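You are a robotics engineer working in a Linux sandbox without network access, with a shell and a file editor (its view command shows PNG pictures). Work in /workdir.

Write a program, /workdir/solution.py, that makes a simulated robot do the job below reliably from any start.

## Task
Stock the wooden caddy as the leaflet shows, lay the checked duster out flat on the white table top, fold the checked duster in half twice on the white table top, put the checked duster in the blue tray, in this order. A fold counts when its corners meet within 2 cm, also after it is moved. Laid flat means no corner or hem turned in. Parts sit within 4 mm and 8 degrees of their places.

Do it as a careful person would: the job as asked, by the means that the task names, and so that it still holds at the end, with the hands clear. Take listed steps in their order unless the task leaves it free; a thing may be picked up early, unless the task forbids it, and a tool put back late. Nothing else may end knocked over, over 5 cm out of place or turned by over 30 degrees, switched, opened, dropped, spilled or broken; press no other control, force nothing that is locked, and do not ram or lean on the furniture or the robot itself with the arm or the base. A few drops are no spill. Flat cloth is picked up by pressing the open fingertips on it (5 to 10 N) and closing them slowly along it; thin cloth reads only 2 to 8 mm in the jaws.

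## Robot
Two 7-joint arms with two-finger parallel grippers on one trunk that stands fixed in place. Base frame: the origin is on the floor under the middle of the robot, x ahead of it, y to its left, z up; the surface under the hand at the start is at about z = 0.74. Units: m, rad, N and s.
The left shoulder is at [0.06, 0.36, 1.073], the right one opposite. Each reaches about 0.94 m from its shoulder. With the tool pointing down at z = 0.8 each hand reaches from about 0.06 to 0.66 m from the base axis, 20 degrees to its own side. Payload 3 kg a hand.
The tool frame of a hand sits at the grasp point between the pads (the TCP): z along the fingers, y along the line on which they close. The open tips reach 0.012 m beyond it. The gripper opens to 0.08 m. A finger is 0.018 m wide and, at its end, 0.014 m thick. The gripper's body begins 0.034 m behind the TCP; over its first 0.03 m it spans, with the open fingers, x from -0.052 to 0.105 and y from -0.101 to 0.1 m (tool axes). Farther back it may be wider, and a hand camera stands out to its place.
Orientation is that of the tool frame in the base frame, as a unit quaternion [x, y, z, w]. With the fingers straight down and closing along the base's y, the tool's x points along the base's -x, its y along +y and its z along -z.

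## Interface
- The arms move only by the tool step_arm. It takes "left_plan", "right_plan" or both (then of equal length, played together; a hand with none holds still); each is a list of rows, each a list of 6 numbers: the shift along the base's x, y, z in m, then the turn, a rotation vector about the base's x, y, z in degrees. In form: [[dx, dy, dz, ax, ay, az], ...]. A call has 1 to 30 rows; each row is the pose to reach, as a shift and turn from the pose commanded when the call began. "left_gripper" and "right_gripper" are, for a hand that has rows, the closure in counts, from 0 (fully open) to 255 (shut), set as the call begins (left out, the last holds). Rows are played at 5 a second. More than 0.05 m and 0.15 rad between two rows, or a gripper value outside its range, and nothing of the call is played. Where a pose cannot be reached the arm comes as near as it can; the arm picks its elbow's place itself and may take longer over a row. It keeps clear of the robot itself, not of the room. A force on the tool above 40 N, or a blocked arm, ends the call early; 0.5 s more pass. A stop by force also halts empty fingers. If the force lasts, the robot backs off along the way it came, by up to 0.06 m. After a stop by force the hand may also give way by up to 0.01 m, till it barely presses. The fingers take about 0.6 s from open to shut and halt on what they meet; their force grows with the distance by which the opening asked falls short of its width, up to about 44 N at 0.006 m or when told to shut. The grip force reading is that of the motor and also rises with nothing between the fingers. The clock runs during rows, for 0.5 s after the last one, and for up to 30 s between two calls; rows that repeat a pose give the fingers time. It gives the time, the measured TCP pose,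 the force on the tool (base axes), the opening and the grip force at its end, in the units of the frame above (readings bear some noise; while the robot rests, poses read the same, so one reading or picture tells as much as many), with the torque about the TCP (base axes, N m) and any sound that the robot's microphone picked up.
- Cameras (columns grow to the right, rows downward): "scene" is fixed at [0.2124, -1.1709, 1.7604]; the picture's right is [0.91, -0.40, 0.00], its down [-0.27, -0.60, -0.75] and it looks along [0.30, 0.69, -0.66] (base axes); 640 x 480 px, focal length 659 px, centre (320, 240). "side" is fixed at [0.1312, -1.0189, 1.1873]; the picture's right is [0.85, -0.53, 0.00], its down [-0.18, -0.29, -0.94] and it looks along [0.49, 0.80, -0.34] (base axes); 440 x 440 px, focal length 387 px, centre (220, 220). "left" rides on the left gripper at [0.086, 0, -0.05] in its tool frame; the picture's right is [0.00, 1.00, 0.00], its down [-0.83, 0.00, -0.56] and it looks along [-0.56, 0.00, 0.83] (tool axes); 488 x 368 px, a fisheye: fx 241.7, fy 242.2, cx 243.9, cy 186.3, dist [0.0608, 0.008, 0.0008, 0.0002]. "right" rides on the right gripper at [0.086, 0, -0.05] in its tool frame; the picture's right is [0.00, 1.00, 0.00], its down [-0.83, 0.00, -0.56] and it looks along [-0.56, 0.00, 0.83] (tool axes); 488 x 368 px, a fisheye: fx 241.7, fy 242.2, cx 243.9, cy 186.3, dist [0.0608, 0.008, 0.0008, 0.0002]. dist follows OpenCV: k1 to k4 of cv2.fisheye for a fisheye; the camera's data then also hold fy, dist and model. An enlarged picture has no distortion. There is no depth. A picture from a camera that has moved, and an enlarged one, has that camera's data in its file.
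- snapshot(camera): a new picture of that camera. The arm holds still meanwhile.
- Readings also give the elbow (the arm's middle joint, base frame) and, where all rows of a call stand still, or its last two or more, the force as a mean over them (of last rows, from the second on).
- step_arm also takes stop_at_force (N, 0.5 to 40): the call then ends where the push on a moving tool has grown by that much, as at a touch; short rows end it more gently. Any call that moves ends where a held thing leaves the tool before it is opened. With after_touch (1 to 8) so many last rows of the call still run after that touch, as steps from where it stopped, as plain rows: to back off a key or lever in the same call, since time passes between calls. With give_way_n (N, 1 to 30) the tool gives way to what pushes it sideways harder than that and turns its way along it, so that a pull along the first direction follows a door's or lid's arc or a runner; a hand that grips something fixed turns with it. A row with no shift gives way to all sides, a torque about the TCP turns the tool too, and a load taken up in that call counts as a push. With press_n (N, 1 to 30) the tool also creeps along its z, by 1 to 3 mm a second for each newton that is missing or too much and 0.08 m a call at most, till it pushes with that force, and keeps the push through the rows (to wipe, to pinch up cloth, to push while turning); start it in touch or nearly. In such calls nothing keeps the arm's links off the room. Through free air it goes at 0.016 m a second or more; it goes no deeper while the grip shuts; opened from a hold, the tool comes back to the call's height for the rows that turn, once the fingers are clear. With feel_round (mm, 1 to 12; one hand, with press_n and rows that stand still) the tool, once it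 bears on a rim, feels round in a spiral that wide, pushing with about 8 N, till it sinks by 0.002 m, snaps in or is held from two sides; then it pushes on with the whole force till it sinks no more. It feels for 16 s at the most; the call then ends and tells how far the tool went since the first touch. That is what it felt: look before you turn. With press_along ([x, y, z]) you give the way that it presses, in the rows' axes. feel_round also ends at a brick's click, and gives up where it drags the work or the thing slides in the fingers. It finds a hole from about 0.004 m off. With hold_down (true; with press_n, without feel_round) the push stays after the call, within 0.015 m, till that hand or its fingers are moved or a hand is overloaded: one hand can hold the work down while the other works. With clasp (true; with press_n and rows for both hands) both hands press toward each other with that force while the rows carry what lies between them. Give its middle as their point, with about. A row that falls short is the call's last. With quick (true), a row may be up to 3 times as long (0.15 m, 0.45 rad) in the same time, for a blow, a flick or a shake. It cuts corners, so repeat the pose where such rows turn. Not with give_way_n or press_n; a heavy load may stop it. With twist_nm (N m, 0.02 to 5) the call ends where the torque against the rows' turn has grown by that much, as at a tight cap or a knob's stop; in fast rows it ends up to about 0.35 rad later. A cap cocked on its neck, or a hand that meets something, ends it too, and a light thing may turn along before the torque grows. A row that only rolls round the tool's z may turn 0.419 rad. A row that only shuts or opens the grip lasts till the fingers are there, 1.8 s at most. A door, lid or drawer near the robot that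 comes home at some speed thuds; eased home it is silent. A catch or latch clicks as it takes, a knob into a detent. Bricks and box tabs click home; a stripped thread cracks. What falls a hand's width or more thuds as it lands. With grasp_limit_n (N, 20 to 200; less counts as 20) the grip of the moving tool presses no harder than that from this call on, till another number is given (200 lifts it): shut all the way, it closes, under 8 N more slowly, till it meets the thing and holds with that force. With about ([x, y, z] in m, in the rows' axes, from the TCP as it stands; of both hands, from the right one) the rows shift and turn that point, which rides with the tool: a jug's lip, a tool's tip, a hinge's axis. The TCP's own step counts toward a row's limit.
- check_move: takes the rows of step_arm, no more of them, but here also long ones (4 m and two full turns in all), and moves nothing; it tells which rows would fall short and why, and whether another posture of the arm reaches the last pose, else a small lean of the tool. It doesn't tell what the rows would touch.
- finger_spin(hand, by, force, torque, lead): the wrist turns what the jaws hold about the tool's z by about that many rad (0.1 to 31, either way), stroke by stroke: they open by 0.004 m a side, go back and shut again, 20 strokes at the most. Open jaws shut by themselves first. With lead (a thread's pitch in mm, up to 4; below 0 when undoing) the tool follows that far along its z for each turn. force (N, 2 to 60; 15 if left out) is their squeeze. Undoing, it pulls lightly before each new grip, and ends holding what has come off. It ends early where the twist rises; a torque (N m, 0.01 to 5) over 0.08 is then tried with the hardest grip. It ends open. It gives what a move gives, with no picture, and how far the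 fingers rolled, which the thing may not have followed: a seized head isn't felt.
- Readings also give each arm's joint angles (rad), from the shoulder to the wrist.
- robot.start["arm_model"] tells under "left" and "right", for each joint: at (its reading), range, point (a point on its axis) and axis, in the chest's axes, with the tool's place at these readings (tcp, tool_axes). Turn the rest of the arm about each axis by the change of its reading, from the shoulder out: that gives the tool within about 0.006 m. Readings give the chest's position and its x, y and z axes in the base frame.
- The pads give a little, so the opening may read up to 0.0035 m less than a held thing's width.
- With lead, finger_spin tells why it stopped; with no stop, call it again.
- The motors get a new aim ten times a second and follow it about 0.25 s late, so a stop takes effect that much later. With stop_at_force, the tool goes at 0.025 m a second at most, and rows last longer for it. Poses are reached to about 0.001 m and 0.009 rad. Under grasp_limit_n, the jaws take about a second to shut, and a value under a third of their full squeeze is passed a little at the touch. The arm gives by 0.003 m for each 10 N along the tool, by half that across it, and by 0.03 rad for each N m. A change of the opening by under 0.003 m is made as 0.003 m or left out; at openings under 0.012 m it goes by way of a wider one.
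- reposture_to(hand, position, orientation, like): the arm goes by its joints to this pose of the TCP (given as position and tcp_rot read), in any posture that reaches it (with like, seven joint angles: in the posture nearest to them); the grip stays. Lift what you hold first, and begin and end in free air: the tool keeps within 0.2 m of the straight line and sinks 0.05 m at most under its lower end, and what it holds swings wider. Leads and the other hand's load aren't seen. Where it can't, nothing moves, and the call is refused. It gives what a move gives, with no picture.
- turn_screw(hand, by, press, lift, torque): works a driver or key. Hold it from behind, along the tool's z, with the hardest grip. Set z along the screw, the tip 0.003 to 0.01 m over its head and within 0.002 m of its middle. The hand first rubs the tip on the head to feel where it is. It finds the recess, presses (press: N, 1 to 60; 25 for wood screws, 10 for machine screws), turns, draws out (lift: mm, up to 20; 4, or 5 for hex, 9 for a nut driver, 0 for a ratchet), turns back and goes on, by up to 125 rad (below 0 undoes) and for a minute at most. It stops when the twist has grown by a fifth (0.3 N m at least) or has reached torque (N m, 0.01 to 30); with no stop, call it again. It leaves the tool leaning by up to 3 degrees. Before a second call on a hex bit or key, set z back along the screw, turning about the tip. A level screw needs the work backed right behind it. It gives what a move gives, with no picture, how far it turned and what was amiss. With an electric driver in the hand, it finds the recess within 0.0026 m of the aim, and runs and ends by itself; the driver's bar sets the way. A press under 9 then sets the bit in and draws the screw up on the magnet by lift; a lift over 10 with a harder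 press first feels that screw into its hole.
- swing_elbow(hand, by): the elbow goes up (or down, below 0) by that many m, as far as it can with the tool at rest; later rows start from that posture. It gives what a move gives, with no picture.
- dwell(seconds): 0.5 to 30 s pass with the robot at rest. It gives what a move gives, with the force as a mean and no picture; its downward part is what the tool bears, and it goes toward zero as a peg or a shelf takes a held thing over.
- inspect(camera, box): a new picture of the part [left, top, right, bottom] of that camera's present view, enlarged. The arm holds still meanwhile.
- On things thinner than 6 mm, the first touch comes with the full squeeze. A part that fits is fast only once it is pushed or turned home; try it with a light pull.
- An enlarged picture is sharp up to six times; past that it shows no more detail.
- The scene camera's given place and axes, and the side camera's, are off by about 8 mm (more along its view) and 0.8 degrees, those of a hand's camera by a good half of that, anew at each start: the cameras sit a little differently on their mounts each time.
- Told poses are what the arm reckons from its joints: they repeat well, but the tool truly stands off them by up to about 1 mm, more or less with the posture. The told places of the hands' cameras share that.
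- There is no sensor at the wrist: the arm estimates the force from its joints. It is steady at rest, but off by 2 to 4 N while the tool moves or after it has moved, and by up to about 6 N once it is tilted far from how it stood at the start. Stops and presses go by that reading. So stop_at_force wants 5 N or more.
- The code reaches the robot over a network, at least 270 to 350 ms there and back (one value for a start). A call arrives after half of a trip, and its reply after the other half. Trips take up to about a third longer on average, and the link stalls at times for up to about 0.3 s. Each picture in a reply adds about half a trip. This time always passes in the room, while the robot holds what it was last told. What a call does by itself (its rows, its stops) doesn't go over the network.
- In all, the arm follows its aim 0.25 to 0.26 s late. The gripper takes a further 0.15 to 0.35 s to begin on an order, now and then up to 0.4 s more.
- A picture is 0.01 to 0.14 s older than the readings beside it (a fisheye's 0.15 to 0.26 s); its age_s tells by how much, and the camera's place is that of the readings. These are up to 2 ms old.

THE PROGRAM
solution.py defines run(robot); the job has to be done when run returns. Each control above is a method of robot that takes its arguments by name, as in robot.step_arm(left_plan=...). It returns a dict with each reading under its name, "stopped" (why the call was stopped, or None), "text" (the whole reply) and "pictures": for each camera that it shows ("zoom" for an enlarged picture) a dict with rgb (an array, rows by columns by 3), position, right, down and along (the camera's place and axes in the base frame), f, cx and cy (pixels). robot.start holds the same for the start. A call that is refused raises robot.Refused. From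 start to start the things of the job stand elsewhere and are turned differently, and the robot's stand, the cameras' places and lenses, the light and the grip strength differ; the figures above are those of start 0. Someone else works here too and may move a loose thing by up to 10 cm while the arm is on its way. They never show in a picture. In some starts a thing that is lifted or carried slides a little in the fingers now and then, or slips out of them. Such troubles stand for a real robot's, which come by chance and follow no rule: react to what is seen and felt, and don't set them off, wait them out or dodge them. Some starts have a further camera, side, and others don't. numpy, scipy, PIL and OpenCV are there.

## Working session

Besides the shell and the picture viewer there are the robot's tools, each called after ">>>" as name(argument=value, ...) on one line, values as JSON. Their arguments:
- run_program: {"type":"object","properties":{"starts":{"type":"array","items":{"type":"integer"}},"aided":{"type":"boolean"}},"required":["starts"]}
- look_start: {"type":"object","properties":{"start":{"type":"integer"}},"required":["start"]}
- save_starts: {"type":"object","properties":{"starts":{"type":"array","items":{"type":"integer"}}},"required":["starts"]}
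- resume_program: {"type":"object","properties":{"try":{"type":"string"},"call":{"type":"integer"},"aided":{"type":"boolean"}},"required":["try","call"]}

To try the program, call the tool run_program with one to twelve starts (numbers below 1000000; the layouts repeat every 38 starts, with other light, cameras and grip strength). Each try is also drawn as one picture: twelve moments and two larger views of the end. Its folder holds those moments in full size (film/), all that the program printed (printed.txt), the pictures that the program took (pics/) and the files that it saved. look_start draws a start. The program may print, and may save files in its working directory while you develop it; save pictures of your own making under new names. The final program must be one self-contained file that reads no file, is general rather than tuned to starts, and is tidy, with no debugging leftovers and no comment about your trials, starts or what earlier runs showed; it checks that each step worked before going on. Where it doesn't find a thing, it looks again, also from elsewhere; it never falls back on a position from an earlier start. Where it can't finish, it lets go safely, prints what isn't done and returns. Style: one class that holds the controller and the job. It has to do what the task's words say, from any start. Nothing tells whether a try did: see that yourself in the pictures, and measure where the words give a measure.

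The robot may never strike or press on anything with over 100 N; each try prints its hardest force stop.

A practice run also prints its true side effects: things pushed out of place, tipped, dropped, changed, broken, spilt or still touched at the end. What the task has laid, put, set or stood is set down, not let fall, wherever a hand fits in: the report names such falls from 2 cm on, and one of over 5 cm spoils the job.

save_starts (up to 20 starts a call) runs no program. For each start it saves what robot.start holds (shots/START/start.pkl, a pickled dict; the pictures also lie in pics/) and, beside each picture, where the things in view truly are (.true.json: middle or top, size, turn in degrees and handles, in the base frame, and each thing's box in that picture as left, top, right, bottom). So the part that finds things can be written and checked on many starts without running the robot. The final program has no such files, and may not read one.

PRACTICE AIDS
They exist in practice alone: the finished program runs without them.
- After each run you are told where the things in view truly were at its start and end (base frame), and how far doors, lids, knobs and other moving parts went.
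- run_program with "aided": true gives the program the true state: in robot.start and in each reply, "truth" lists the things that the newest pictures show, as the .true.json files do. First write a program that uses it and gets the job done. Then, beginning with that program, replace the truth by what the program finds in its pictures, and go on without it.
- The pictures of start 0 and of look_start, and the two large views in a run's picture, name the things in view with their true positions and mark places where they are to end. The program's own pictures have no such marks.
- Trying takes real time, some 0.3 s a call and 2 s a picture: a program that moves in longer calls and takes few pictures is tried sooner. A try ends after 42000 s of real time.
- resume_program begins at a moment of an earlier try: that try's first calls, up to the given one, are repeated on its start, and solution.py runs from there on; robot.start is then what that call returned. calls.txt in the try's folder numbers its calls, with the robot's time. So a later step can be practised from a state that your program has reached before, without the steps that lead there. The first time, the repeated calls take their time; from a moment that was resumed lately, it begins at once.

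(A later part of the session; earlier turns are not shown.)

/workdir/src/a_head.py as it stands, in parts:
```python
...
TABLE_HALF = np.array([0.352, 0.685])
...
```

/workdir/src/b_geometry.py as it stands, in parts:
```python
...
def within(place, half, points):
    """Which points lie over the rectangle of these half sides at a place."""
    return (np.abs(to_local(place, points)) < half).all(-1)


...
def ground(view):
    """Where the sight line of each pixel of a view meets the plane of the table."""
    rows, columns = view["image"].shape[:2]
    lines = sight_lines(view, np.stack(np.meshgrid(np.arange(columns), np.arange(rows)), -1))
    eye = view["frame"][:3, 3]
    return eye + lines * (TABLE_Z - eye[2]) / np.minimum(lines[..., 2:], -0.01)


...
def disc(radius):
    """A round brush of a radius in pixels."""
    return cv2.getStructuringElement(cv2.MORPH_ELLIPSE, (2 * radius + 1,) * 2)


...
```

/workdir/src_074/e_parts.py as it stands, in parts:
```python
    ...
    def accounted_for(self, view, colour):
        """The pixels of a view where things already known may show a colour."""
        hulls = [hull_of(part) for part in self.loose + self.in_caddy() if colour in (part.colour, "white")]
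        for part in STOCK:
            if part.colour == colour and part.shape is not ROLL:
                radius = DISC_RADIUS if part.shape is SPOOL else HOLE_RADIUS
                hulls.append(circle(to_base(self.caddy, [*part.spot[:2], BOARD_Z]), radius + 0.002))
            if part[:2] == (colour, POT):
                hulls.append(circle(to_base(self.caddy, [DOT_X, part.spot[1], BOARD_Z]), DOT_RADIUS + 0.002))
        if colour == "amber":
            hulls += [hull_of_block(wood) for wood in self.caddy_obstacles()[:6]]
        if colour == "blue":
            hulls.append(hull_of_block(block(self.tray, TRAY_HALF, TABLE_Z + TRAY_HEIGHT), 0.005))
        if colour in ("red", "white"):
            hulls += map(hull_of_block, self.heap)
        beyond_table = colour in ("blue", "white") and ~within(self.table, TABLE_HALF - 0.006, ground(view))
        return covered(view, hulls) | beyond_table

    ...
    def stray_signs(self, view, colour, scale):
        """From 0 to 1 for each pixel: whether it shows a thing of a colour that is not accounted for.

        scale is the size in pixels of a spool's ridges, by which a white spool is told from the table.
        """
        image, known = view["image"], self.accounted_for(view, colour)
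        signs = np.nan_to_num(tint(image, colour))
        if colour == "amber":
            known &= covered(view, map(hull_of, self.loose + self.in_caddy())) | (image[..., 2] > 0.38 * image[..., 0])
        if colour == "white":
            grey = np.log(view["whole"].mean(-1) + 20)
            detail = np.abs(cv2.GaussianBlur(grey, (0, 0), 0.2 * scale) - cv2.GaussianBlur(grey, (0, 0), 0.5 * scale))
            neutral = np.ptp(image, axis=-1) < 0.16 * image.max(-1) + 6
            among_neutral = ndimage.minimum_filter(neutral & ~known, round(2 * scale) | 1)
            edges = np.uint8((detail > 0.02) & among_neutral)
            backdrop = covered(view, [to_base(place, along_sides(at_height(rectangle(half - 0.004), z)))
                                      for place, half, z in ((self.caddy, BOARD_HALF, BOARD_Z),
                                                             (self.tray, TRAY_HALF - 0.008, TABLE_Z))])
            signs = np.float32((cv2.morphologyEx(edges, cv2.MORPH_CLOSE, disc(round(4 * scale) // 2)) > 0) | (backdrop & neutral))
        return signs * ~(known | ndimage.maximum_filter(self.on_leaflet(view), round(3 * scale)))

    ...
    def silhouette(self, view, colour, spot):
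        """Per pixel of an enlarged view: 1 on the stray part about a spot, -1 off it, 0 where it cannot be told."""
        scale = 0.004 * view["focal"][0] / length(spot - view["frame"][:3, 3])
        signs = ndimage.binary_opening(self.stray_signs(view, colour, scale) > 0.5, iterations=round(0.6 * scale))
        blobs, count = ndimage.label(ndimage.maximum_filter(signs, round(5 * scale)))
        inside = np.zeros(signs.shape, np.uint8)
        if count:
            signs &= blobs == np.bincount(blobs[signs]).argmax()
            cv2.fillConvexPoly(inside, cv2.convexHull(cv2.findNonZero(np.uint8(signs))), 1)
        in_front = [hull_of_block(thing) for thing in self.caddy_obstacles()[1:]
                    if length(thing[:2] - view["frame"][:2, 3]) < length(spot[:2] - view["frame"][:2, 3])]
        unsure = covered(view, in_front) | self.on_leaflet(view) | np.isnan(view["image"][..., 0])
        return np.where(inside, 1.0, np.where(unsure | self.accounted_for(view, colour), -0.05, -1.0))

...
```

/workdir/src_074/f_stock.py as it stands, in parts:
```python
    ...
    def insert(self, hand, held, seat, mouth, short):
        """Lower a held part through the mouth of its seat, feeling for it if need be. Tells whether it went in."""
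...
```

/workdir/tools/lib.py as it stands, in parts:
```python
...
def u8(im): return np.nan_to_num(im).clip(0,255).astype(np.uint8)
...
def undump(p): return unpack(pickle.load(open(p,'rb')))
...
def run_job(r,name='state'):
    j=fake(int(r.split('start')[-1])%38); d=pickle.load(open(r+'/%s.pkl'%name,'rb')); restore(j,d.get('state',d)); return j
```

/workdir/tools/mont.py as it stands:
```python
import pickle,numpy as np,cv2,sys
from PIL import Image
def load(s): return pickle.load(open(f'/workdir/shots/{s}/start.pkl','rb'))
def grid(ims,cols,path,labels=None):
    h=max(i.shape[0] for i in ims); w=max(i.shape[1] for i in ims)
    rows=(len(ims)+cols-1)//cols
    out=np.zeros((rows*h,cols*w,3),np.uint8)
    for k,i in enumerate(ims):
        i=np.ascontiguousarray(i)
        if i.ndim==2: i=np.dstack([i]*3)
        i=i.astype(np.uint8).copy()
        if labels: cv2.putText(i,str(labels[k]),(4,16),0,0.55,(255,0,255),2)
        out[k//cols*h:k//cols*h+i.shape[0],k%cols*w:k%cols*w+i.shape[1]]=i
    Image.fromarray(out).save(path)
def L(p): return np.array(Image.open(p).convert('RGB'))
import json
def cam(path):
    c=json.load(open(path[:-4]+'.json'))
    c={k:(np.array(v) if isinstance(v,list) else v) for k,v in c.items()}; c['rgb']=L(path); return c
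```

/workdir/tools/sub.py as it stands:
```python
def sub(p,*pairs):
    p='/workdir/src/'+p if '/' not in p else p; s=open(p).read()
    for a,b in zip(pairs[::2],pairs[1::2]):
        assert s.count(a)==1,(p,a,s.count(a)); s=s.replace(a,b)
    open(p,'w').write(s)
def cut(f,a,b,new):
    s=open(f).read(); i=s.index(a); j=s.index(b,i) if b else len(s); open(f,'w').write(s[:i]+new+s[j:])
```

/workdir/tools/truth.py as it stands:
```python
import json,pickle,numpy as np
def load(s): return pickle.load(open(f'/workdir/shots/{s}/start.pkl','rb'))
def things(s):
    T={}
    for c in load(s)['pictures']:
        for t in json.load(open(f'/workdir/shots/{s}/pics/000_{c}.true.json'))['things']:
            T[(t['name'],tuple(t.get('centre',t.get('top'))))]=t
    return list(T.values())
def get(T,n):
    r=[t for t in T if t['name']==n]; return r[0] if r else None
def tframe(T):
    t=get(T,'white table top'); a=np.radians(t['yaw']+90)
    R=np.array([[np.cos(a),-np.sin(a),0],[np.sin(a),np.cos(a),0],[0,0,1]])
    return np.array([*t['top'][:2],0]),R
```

```bash
cd /workdir && cat tools/lib.py; ls tools; ls runs/*/stray*.pkl | wc -l; n=$(grep -n 'fingers met' runs/078_start21/log.txt | head -1 | cut -d: -f1); sed -n "$((n-6)),$((n+3))p" runs/078_start21/log.txt | cut -c1-200; grep -B1 'fingers met' runs/078_start21/log.txt | grep '^#' | cut -c1-130;  grep -v '^#' runs/078_start21/log.txt | grep -v '^    \|File\|held\|  left\|sits' | cut -c1-170 | tail -14
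```

```text
import sys,glob,types,pickle,time; sys.path.insert(0,'/workdir/tools')
import numpy as np, cv2
import truth as TR
from mont import grid as montage, L
np.set_printoptions(precision=4,suppress=True,linewidth=170)
exec(''.join(open(f).read() for f in sorted(glob.glob('/workdir/src/[a-y]_*.py'))))
def job(s):
    return Job(types.SimpleNamespace(start=TR.load(s)))
def start_views(j): return [j.view_of(p,c) for c,p in j.robot.start['pictures'].items()]
def u8(im): return np.nan_to_num(im).clip(0,255).astype(np.uint8)
def topshow(im): return np.ascontiguousarray(u8(im).swapaxes(0,1)[::-1,::-1])
def unpack(x):
    if isinstance(x,dict): return {k:(v.astype(np.float32) if k in('image','whole') else unpack(v)) for k,v in x.items()}
    if isinstance(x,(list,tuple)): return [unpack(v) for v in x]
    return x
def undump(p): return unpack(pickle.load(open(p,'rb')))
class Fake:
    """kinematic stand-in for the robot"""
    class Refused(Exception): pass
    def __init__(s,n): s.start=TR.load(n); s.job=None; s.n=0
    def put(s,h,q):
        T=s.job.flange(h,q[None])[0]; return {h+'_position':T[:3,3],h+'_tcp_rot':Rotation.from_matrix(T[:3,:3]).as_quat(),h+'_joint angles':q,'stopped':None,'text':''}
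    def reposture_to(s,hand,like,**k): s.n+=1; return s.put(hand,np.array(like))
    def snapshot(s,camera): return {'pictures':{camera:s.start['pictures'][camera]}}
    def step_arm(s,**a):
        r={}
        for h in HANDS:
            if h+'_plan' in a:
                q=s.job.joints(h)[None]; T=s.job.aim[h]
                for row in a[h+'_plan']:
                    q,ok=s.job.solve(h,q,rigid(Rotation.from_rotvec(row[3:],degrees=True).as_matrix()@T[:3,:3],T[:3,3]+row[:3])[None],3)
                r.update(s.put(h,q[0]))
                if h+'_gripper' in a: r[h+'_gripper_width']=max(0.003,0.08*(1-a[h+'_gripper']/255))
        return r
def fake(n):
    r=Fake(n); r.job=Job(r); return r.job

def recal(j,S,more=()):
    for h in HANDS:
        V,c=S[h]; j.mount[h]=np.eye(4)
        for v in V: j.remount(v)
        j.fit_mount(h,V,j.track_features(V,c))
    for v in [*S['survey'],*more]: j.remount(v)

def truth_job(s):
    j=fake(s); T=TR.things(s); V=start_views(j)
    def pl(n):
        t=TR.get(T,n); return np.array([*t.get('centre',t.get('top'))[:2],np.radians(t['yaw']+90)])
    j.table=pl('white table top'); j.tray=pl('tray'); j.find_leaflet(V)
    for h in HANDS: j.park(h)
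    j.caddy=pl('wooden caddy')
    for t in T:
        for sh in (SPOOL,POT,ROLL):
            if sh.name in t['name']: j.loose.append(Part(t['name'].split()[0],sh,at_height(t['centre'],TABLE_Z)))
    j.T=T
    return j
exec(open('/workdir/dev/hook.py').read())
def pic_view(j,f):
    import json
    p=json.load(open(f[:-4]+'.json')); p['rgb']=L(f); cam=f.split('_')[-1][:-4]
    if cam in HANDS:
        told=rigid(np.transpose([p[a] for a in ('right','down','along')]),p['position']); s=j.robot.start; q=s['pictures'][cam]
        t0=rigid(np.transpose([q[a] for a in ('right','down','along')]),q['position']); T=told@np.linalg.inv(t0)@rigid(Rotation.from_quat(s[cam+'_tcp_rot']).as_matrix(),s[cam+'_position'])
        j.readings[cam+'_position']=T[:3,3]; j.readings[cam+'_tcp_rot']=Rotation.from_matrix(T[:3,:3]).as_quat()
        j.readings[cam+'_joint angles']=j.trace(cam,T[None,None],np.zeros(1))[0][0,0]; j.readings[OTHER[cam]+'_joint angles']=j.rest[OTHER[cam]]
    return j.view_of(p,cam)
def run_job(r,name='state'):
    j=fake(int(r.split('start')[-1])%38); d=pickle.load(open(r+'/%s.pkl'%name,'rb')); restore(j,d.get('state',d)); return j
brief.sh
build.sh
choose.py
close.sh
dry.py
dust.py
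hem.py
hem2.py
hist.py
last.sh
layouts.py
lib.py
mont.py
outl.py
pz.py
seq.py
show.py
spikes.py
sq.py
states.py
sub.py
truth.py
use.sh
why.py
zm.py
zs.py
82
  stray [0.527  0.2292 0.7569] [ 0.3455 -0.9384  0.0034] [0.9763 0.9747 0.9731 0.9649]
  plan left plan_standing 40.10704565915763
#183 314.6/297 repo  l n0 p[0.5299, 0.2223, 0.8582] f[0.9, 1.5, -3.8] w0.0801 dq 0.00 
#184 314.6/298 snap left  
#185 316.9/299 step  l n3 p[0.5297, 0.2218, 0.7878] f[0.0, 1.3, -2.2] w0.0469  
#186 319.5/300 step  l n7 p[0.5295, 0.222, 0.7609] f[1.0, -0.7, -2.5] w0.0469  stop_at_force stopped in row 7 (left hand): the force on the tool changed by as much as was asked; the commanded pose now
Trouble with the blue pot: the fingers met something on the way down
#187 319.5/301 snap scene  
  TRUTH [([0.527, 0.228, 0.758], 88)]
#188 321.6/302 step  l n4 p[0.5295, 0.2222, 0.8796] f[1.0, 0.5, -3.9] w0.0469  
#186 319.5/300 step  l n7 p[0.5295, 0.222, 0.7609] f[1.0, -0.7, -2.5] w0.0469  stop_at_force stopped in row 7 (left hand): the for
#204 348.6/323 step  l n7 p[0.5292, 0.2223, 0.7607] f[-0.7, 1.4, -2.6] w0.0469  stop_at_force stopped in row 7 (left hand): the fo
#222 377.5/345 step  l n7 p[0.5295, 0.2224, 0.7609] f[-0.1, 2.1, -1.5] w0.0469  stop_at_force stopped in row 7 (left hand): the fo
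#240 406.2/367 step  l n7 p[0.5292, 0.2218, 0.761] f[1.1, 0.4, -2.1] w0.0469  stop_at_force stopped in row 7 (left hand): the forc
#258 434.9/389 step  l n7 p[0.5293, 0.2219, 0.7609] f[-0.2, 0.6, -2.6] w0.0469  stop_at_force stopped in row 7 (left hand): the fo
#276 463.7/412 step  l n7 p[0.5291, 0.2216, 0.7609] f[0.6, 1.4, -2.3] w0.0469  stop_at_force stopped in row 7 (left hand): the for
#294 493.5/435 step  l n7 p[0.5294, 0.2221, 0.7607] f[0.0, 0.8, -1.9] w0.0469  stop_at_force stopped in row 7 (left hand): the for
#312 522.3/457 step  l n7 p[0.5301, 0.222, 0.761] f[1.1, 0.6, -3.4] w0.0469  stop_at_force stopped in row 7 (left hand): the force
#330 551.1/481 step  l n7 p[0.5297, 0.2219, 0.7611] f[-0.1, 1.5, -2.9] w0.0469  stop_at_force stopped in row 7 (left hand): the fo
  MOVED blue terminal pot [0.527, 0.228, 0.758] [0.551, 0.175, 0.758] 17.0 19.0 tilt 88
  TRUTH [([0.551, 0.175, 0.758], 88)]
  stray spot [0.5475 0.1812 0.768 ] 0.601924663488207
  STRAY TRUTH [([0.551, 0.175, 0.758], 88)]
  stray [0.5503 0.1765 0.7572] [ 0.4546 -0.8904 -0.0232] [0.9744 0.9744 0.971  0.9507]
  plan left plan_standing 40.10704565915763
  MOVED blue terminal pot [0.549, 0.102, 0.777] [0.55, 0.102, 0.764] -125.0 -125.0 tilt 2
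Traceback (most recent call last):
RuntimeError: it kept going astray

The above exception was the direct cause of the following exception:

Traceback (most recent call last):
RuntimeError: the blue pot: it kept going astray
```

View /workdir/view/a.png

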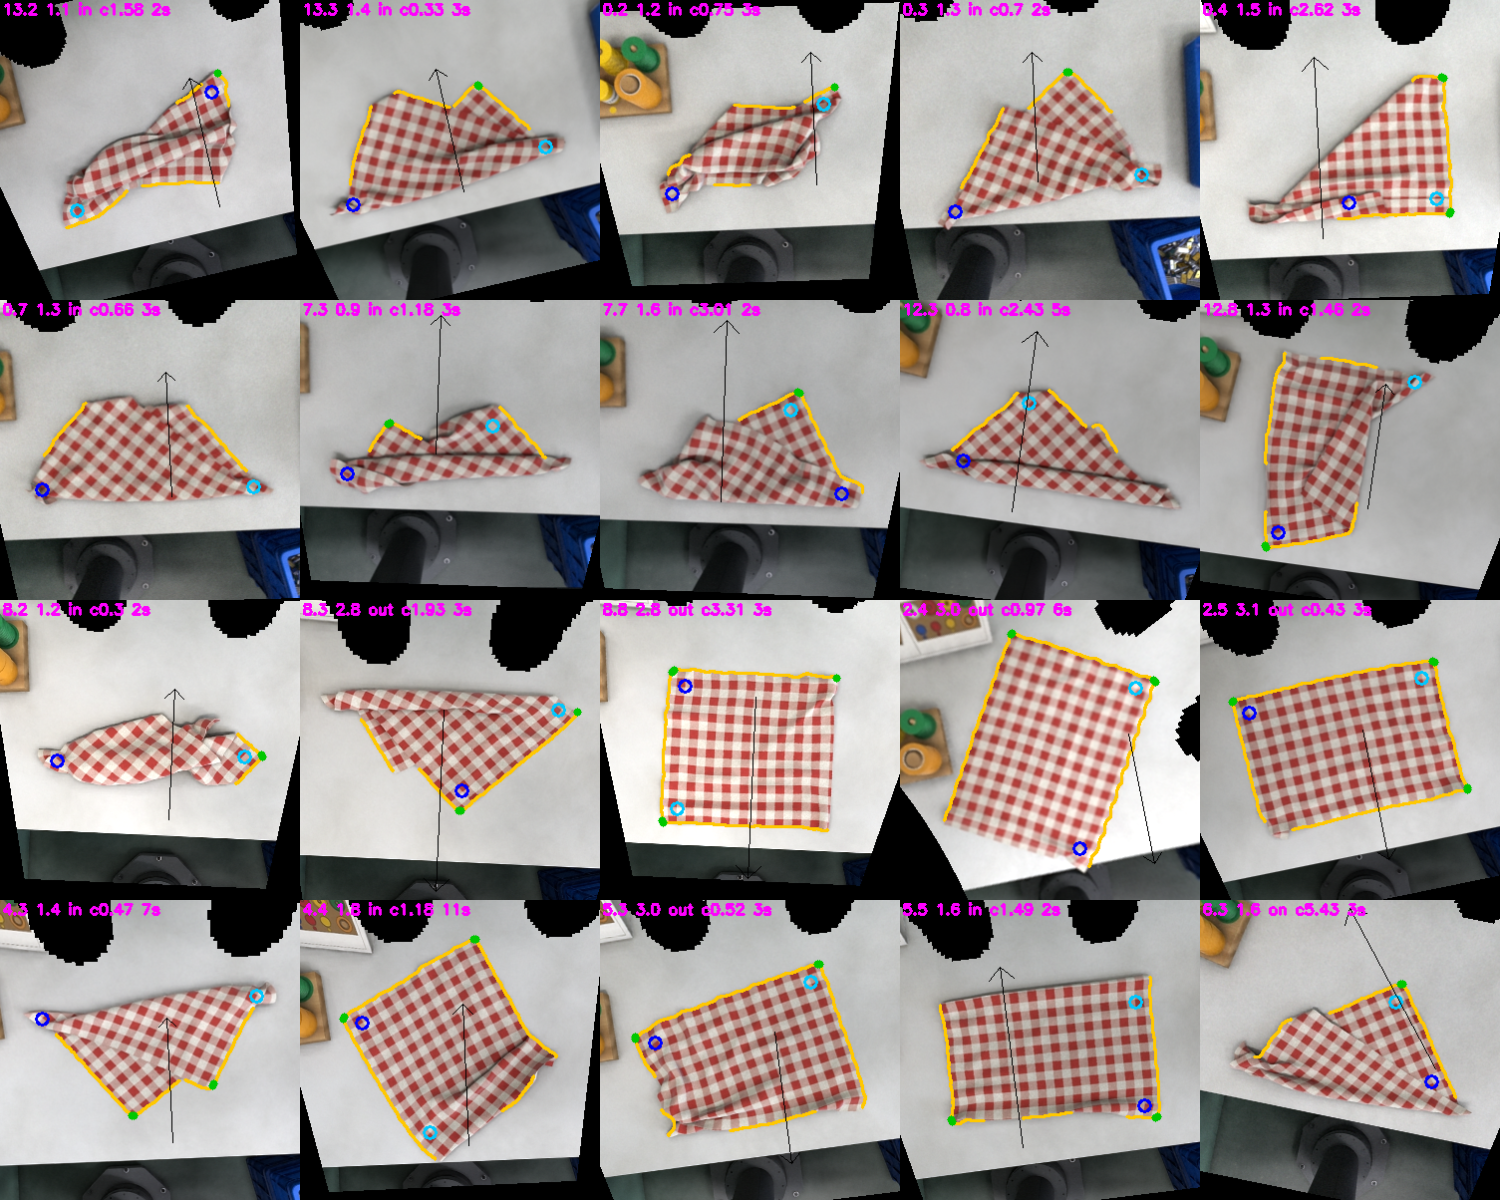

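```bash
cd /workdir && cat > tools/white.py <<'E'
from lib import *
fs=pickle.load(open('view/whites.pkl','rb'))
ims=[]
for k in sys.argv[1:]:
    f=fs[int(k)]; d=undump(f); j=run_job(f.rsplit('/',1)[0],f.rsplit('/',1)[1][:-4])
    for v in d['views']:
        im=u8(v['whole']).copy(); s=j.silhouette(v,'white',d['spot'])
        cv2.drawContours(im,cv2.findContours(np.uint8(s>0),cv2.RETR_LIST,cv2.CHAIN_APPROX_NONE)[0],-1,(255,0,0),1)
        ims.append(cv2.resize(im,(330,330),interpolation=cv2.INTER_AREA))
montage(ims,5,'view/a.png')
E
python3 tools/white.py 6 10 14 15 1 5 2>&1 | tail -3
```

```text
  File "<string>", line 1271, in accounted_for
  File "<string>", line 530, in hull_of_block
IndexError: invalid index to scalar variable.
```

View /workdir/view/a.png

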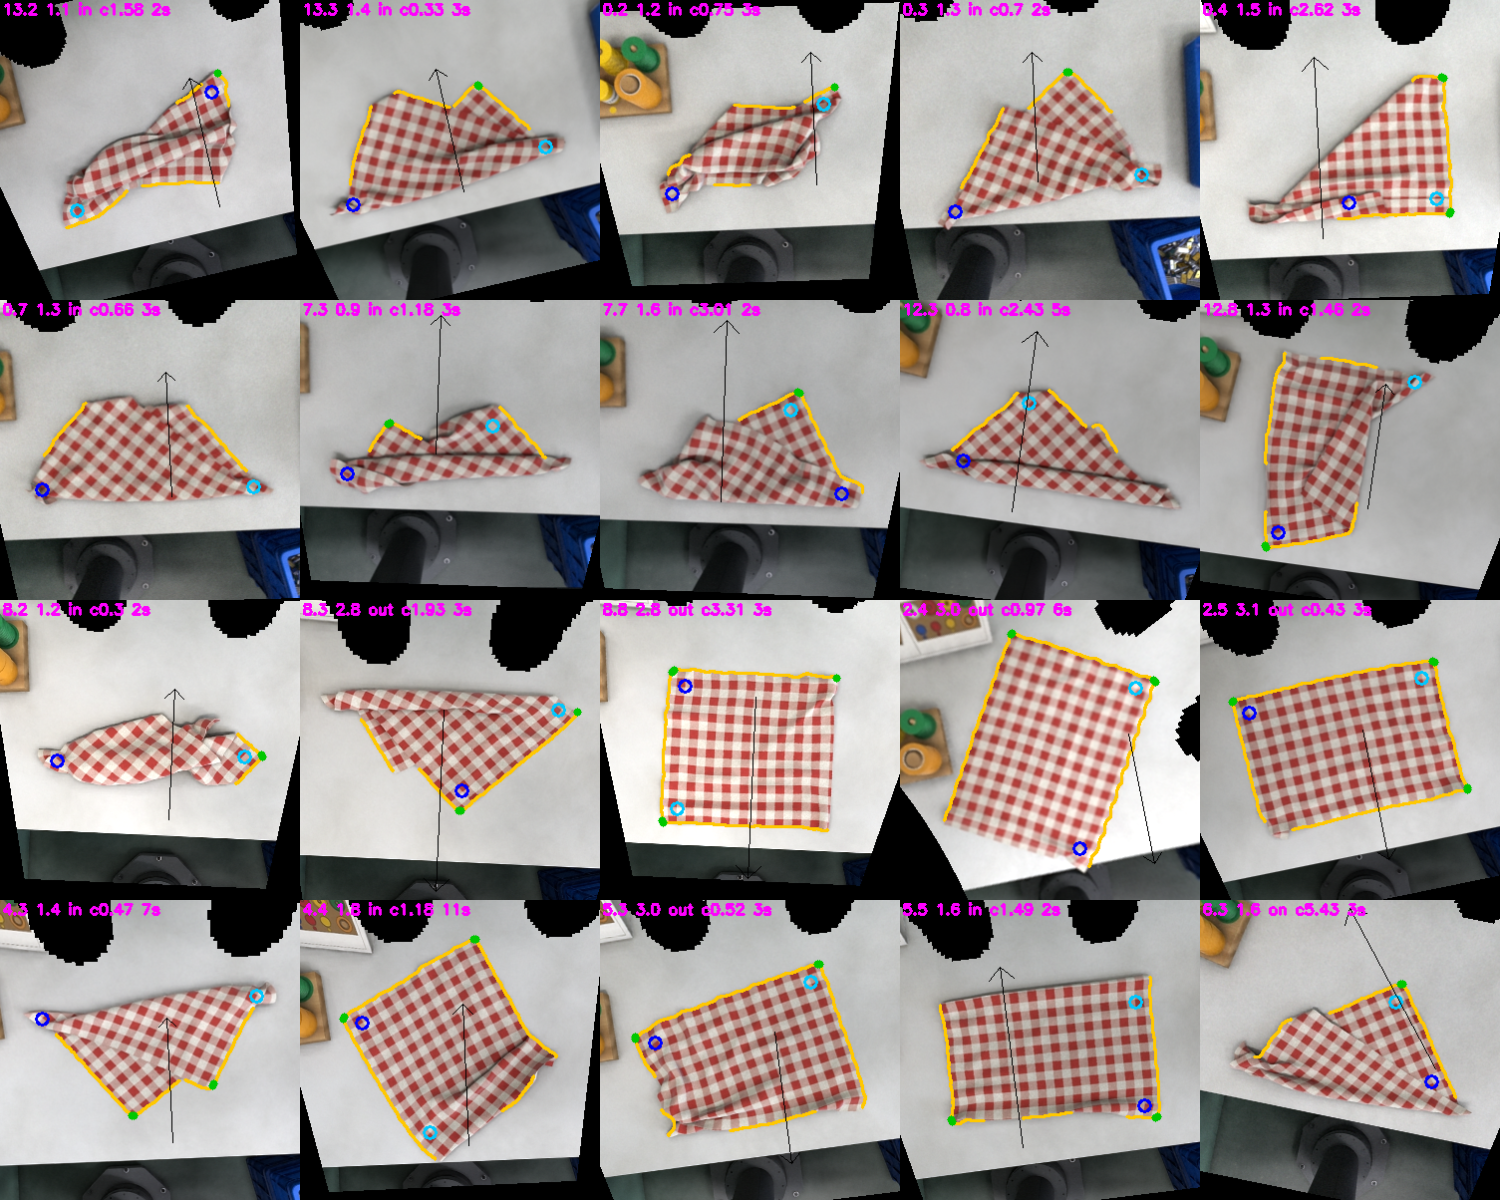

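```bash
cd /workdir && sed -i "s/^    for v in d\['views'\]:/    j.heap=j.heap if np.ndim(j.heap)==2 else []\n    for v in d['views']:/" tools/white.py && rm view/a.png; python3 tools/white.py 6 10 14 15 1 5 2>&1 | tail -3; ls view/a.png
```

```text
view/a.png
```

View /workdir/view/a.png

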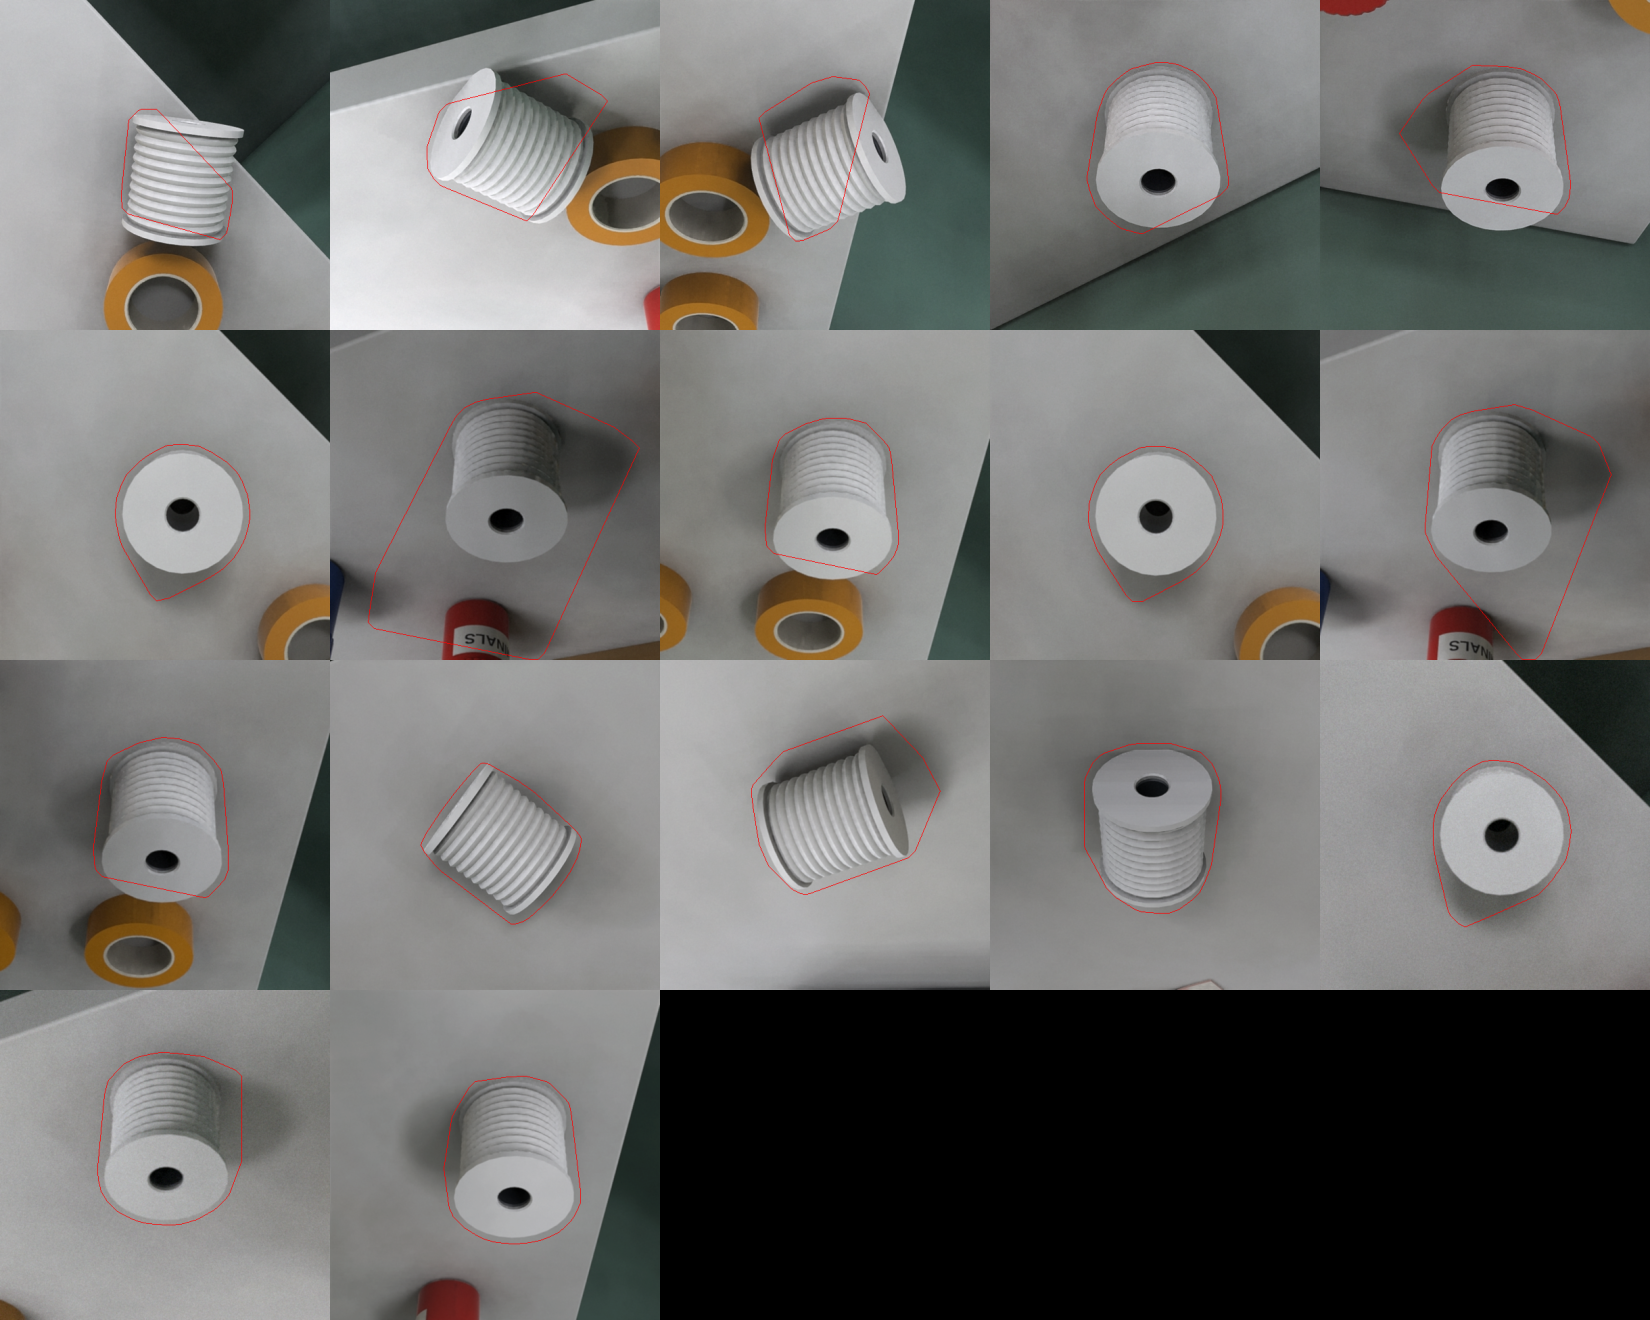

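```bash
cd /workdir && cp -r src src_078 && python3 - <<'E'
import sys; sys.path.insert(0,'tools')
from sub import *
sub('src/e_parts.py',"""        beyond_table = colour in ("blue", "white") and ~within(self.table, TABLE_HALF - 0.006, ground(view))
""","""        beyond_table = colour == "blue" and ~within(self.table, TABLE_HALF - 0.006, ground(view))
""")
sub('src/e_parts.py',"""            detail = np.abs(cv2.GaussianBlur(grey, (0, 0), 0.2 * scale) - cv2.GaussianBlur(grey, (0, 0), 0.5 * scale))
            neutral = np.ptp(image, axis=-1) < 0.16 * image.max(-1) + 6
            among_neutral = ndimage.minimum_filter(neutral & ~known, round(2 * scale) | 1)
            edges = np.uint8((detail > 0.02) & among_neutral)
""","""            detail = np.abs(np.subtract(*(cv2.GaussianBlur(grey, (0, 0), blur * np.sqrt(scale)) for blur in (0.35, 0.8))))
            neutral = (np.ptp(image, axis=-1) < 0.16 * image.max(-1) + 4) & (image.max(-1) > 50)
            among_neutral = ndimage.minimum_filter(neutral & ~known, round(4 * np.sqrt(scale)) | 1)
            edges = np.uint8((detail > 0.03 / scale ** 0.3) & among_neutral)
""")
sub('src/e_parts.py',"""disc(round(4 * scale) // 2)""","""disc(round(3.5 * np.sqrt(scale)))""")
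sub('src/e_parts.py',"""ndimage.maximum_filter(signs, round(5 * scale)))""","""ndimage.maximum_filter(signs, round(4 * scale)))""")
E
python3 tools/white.py 6 10 14 15 1 5 0 2>&1 | tail -3
```

```text
(no output)
```

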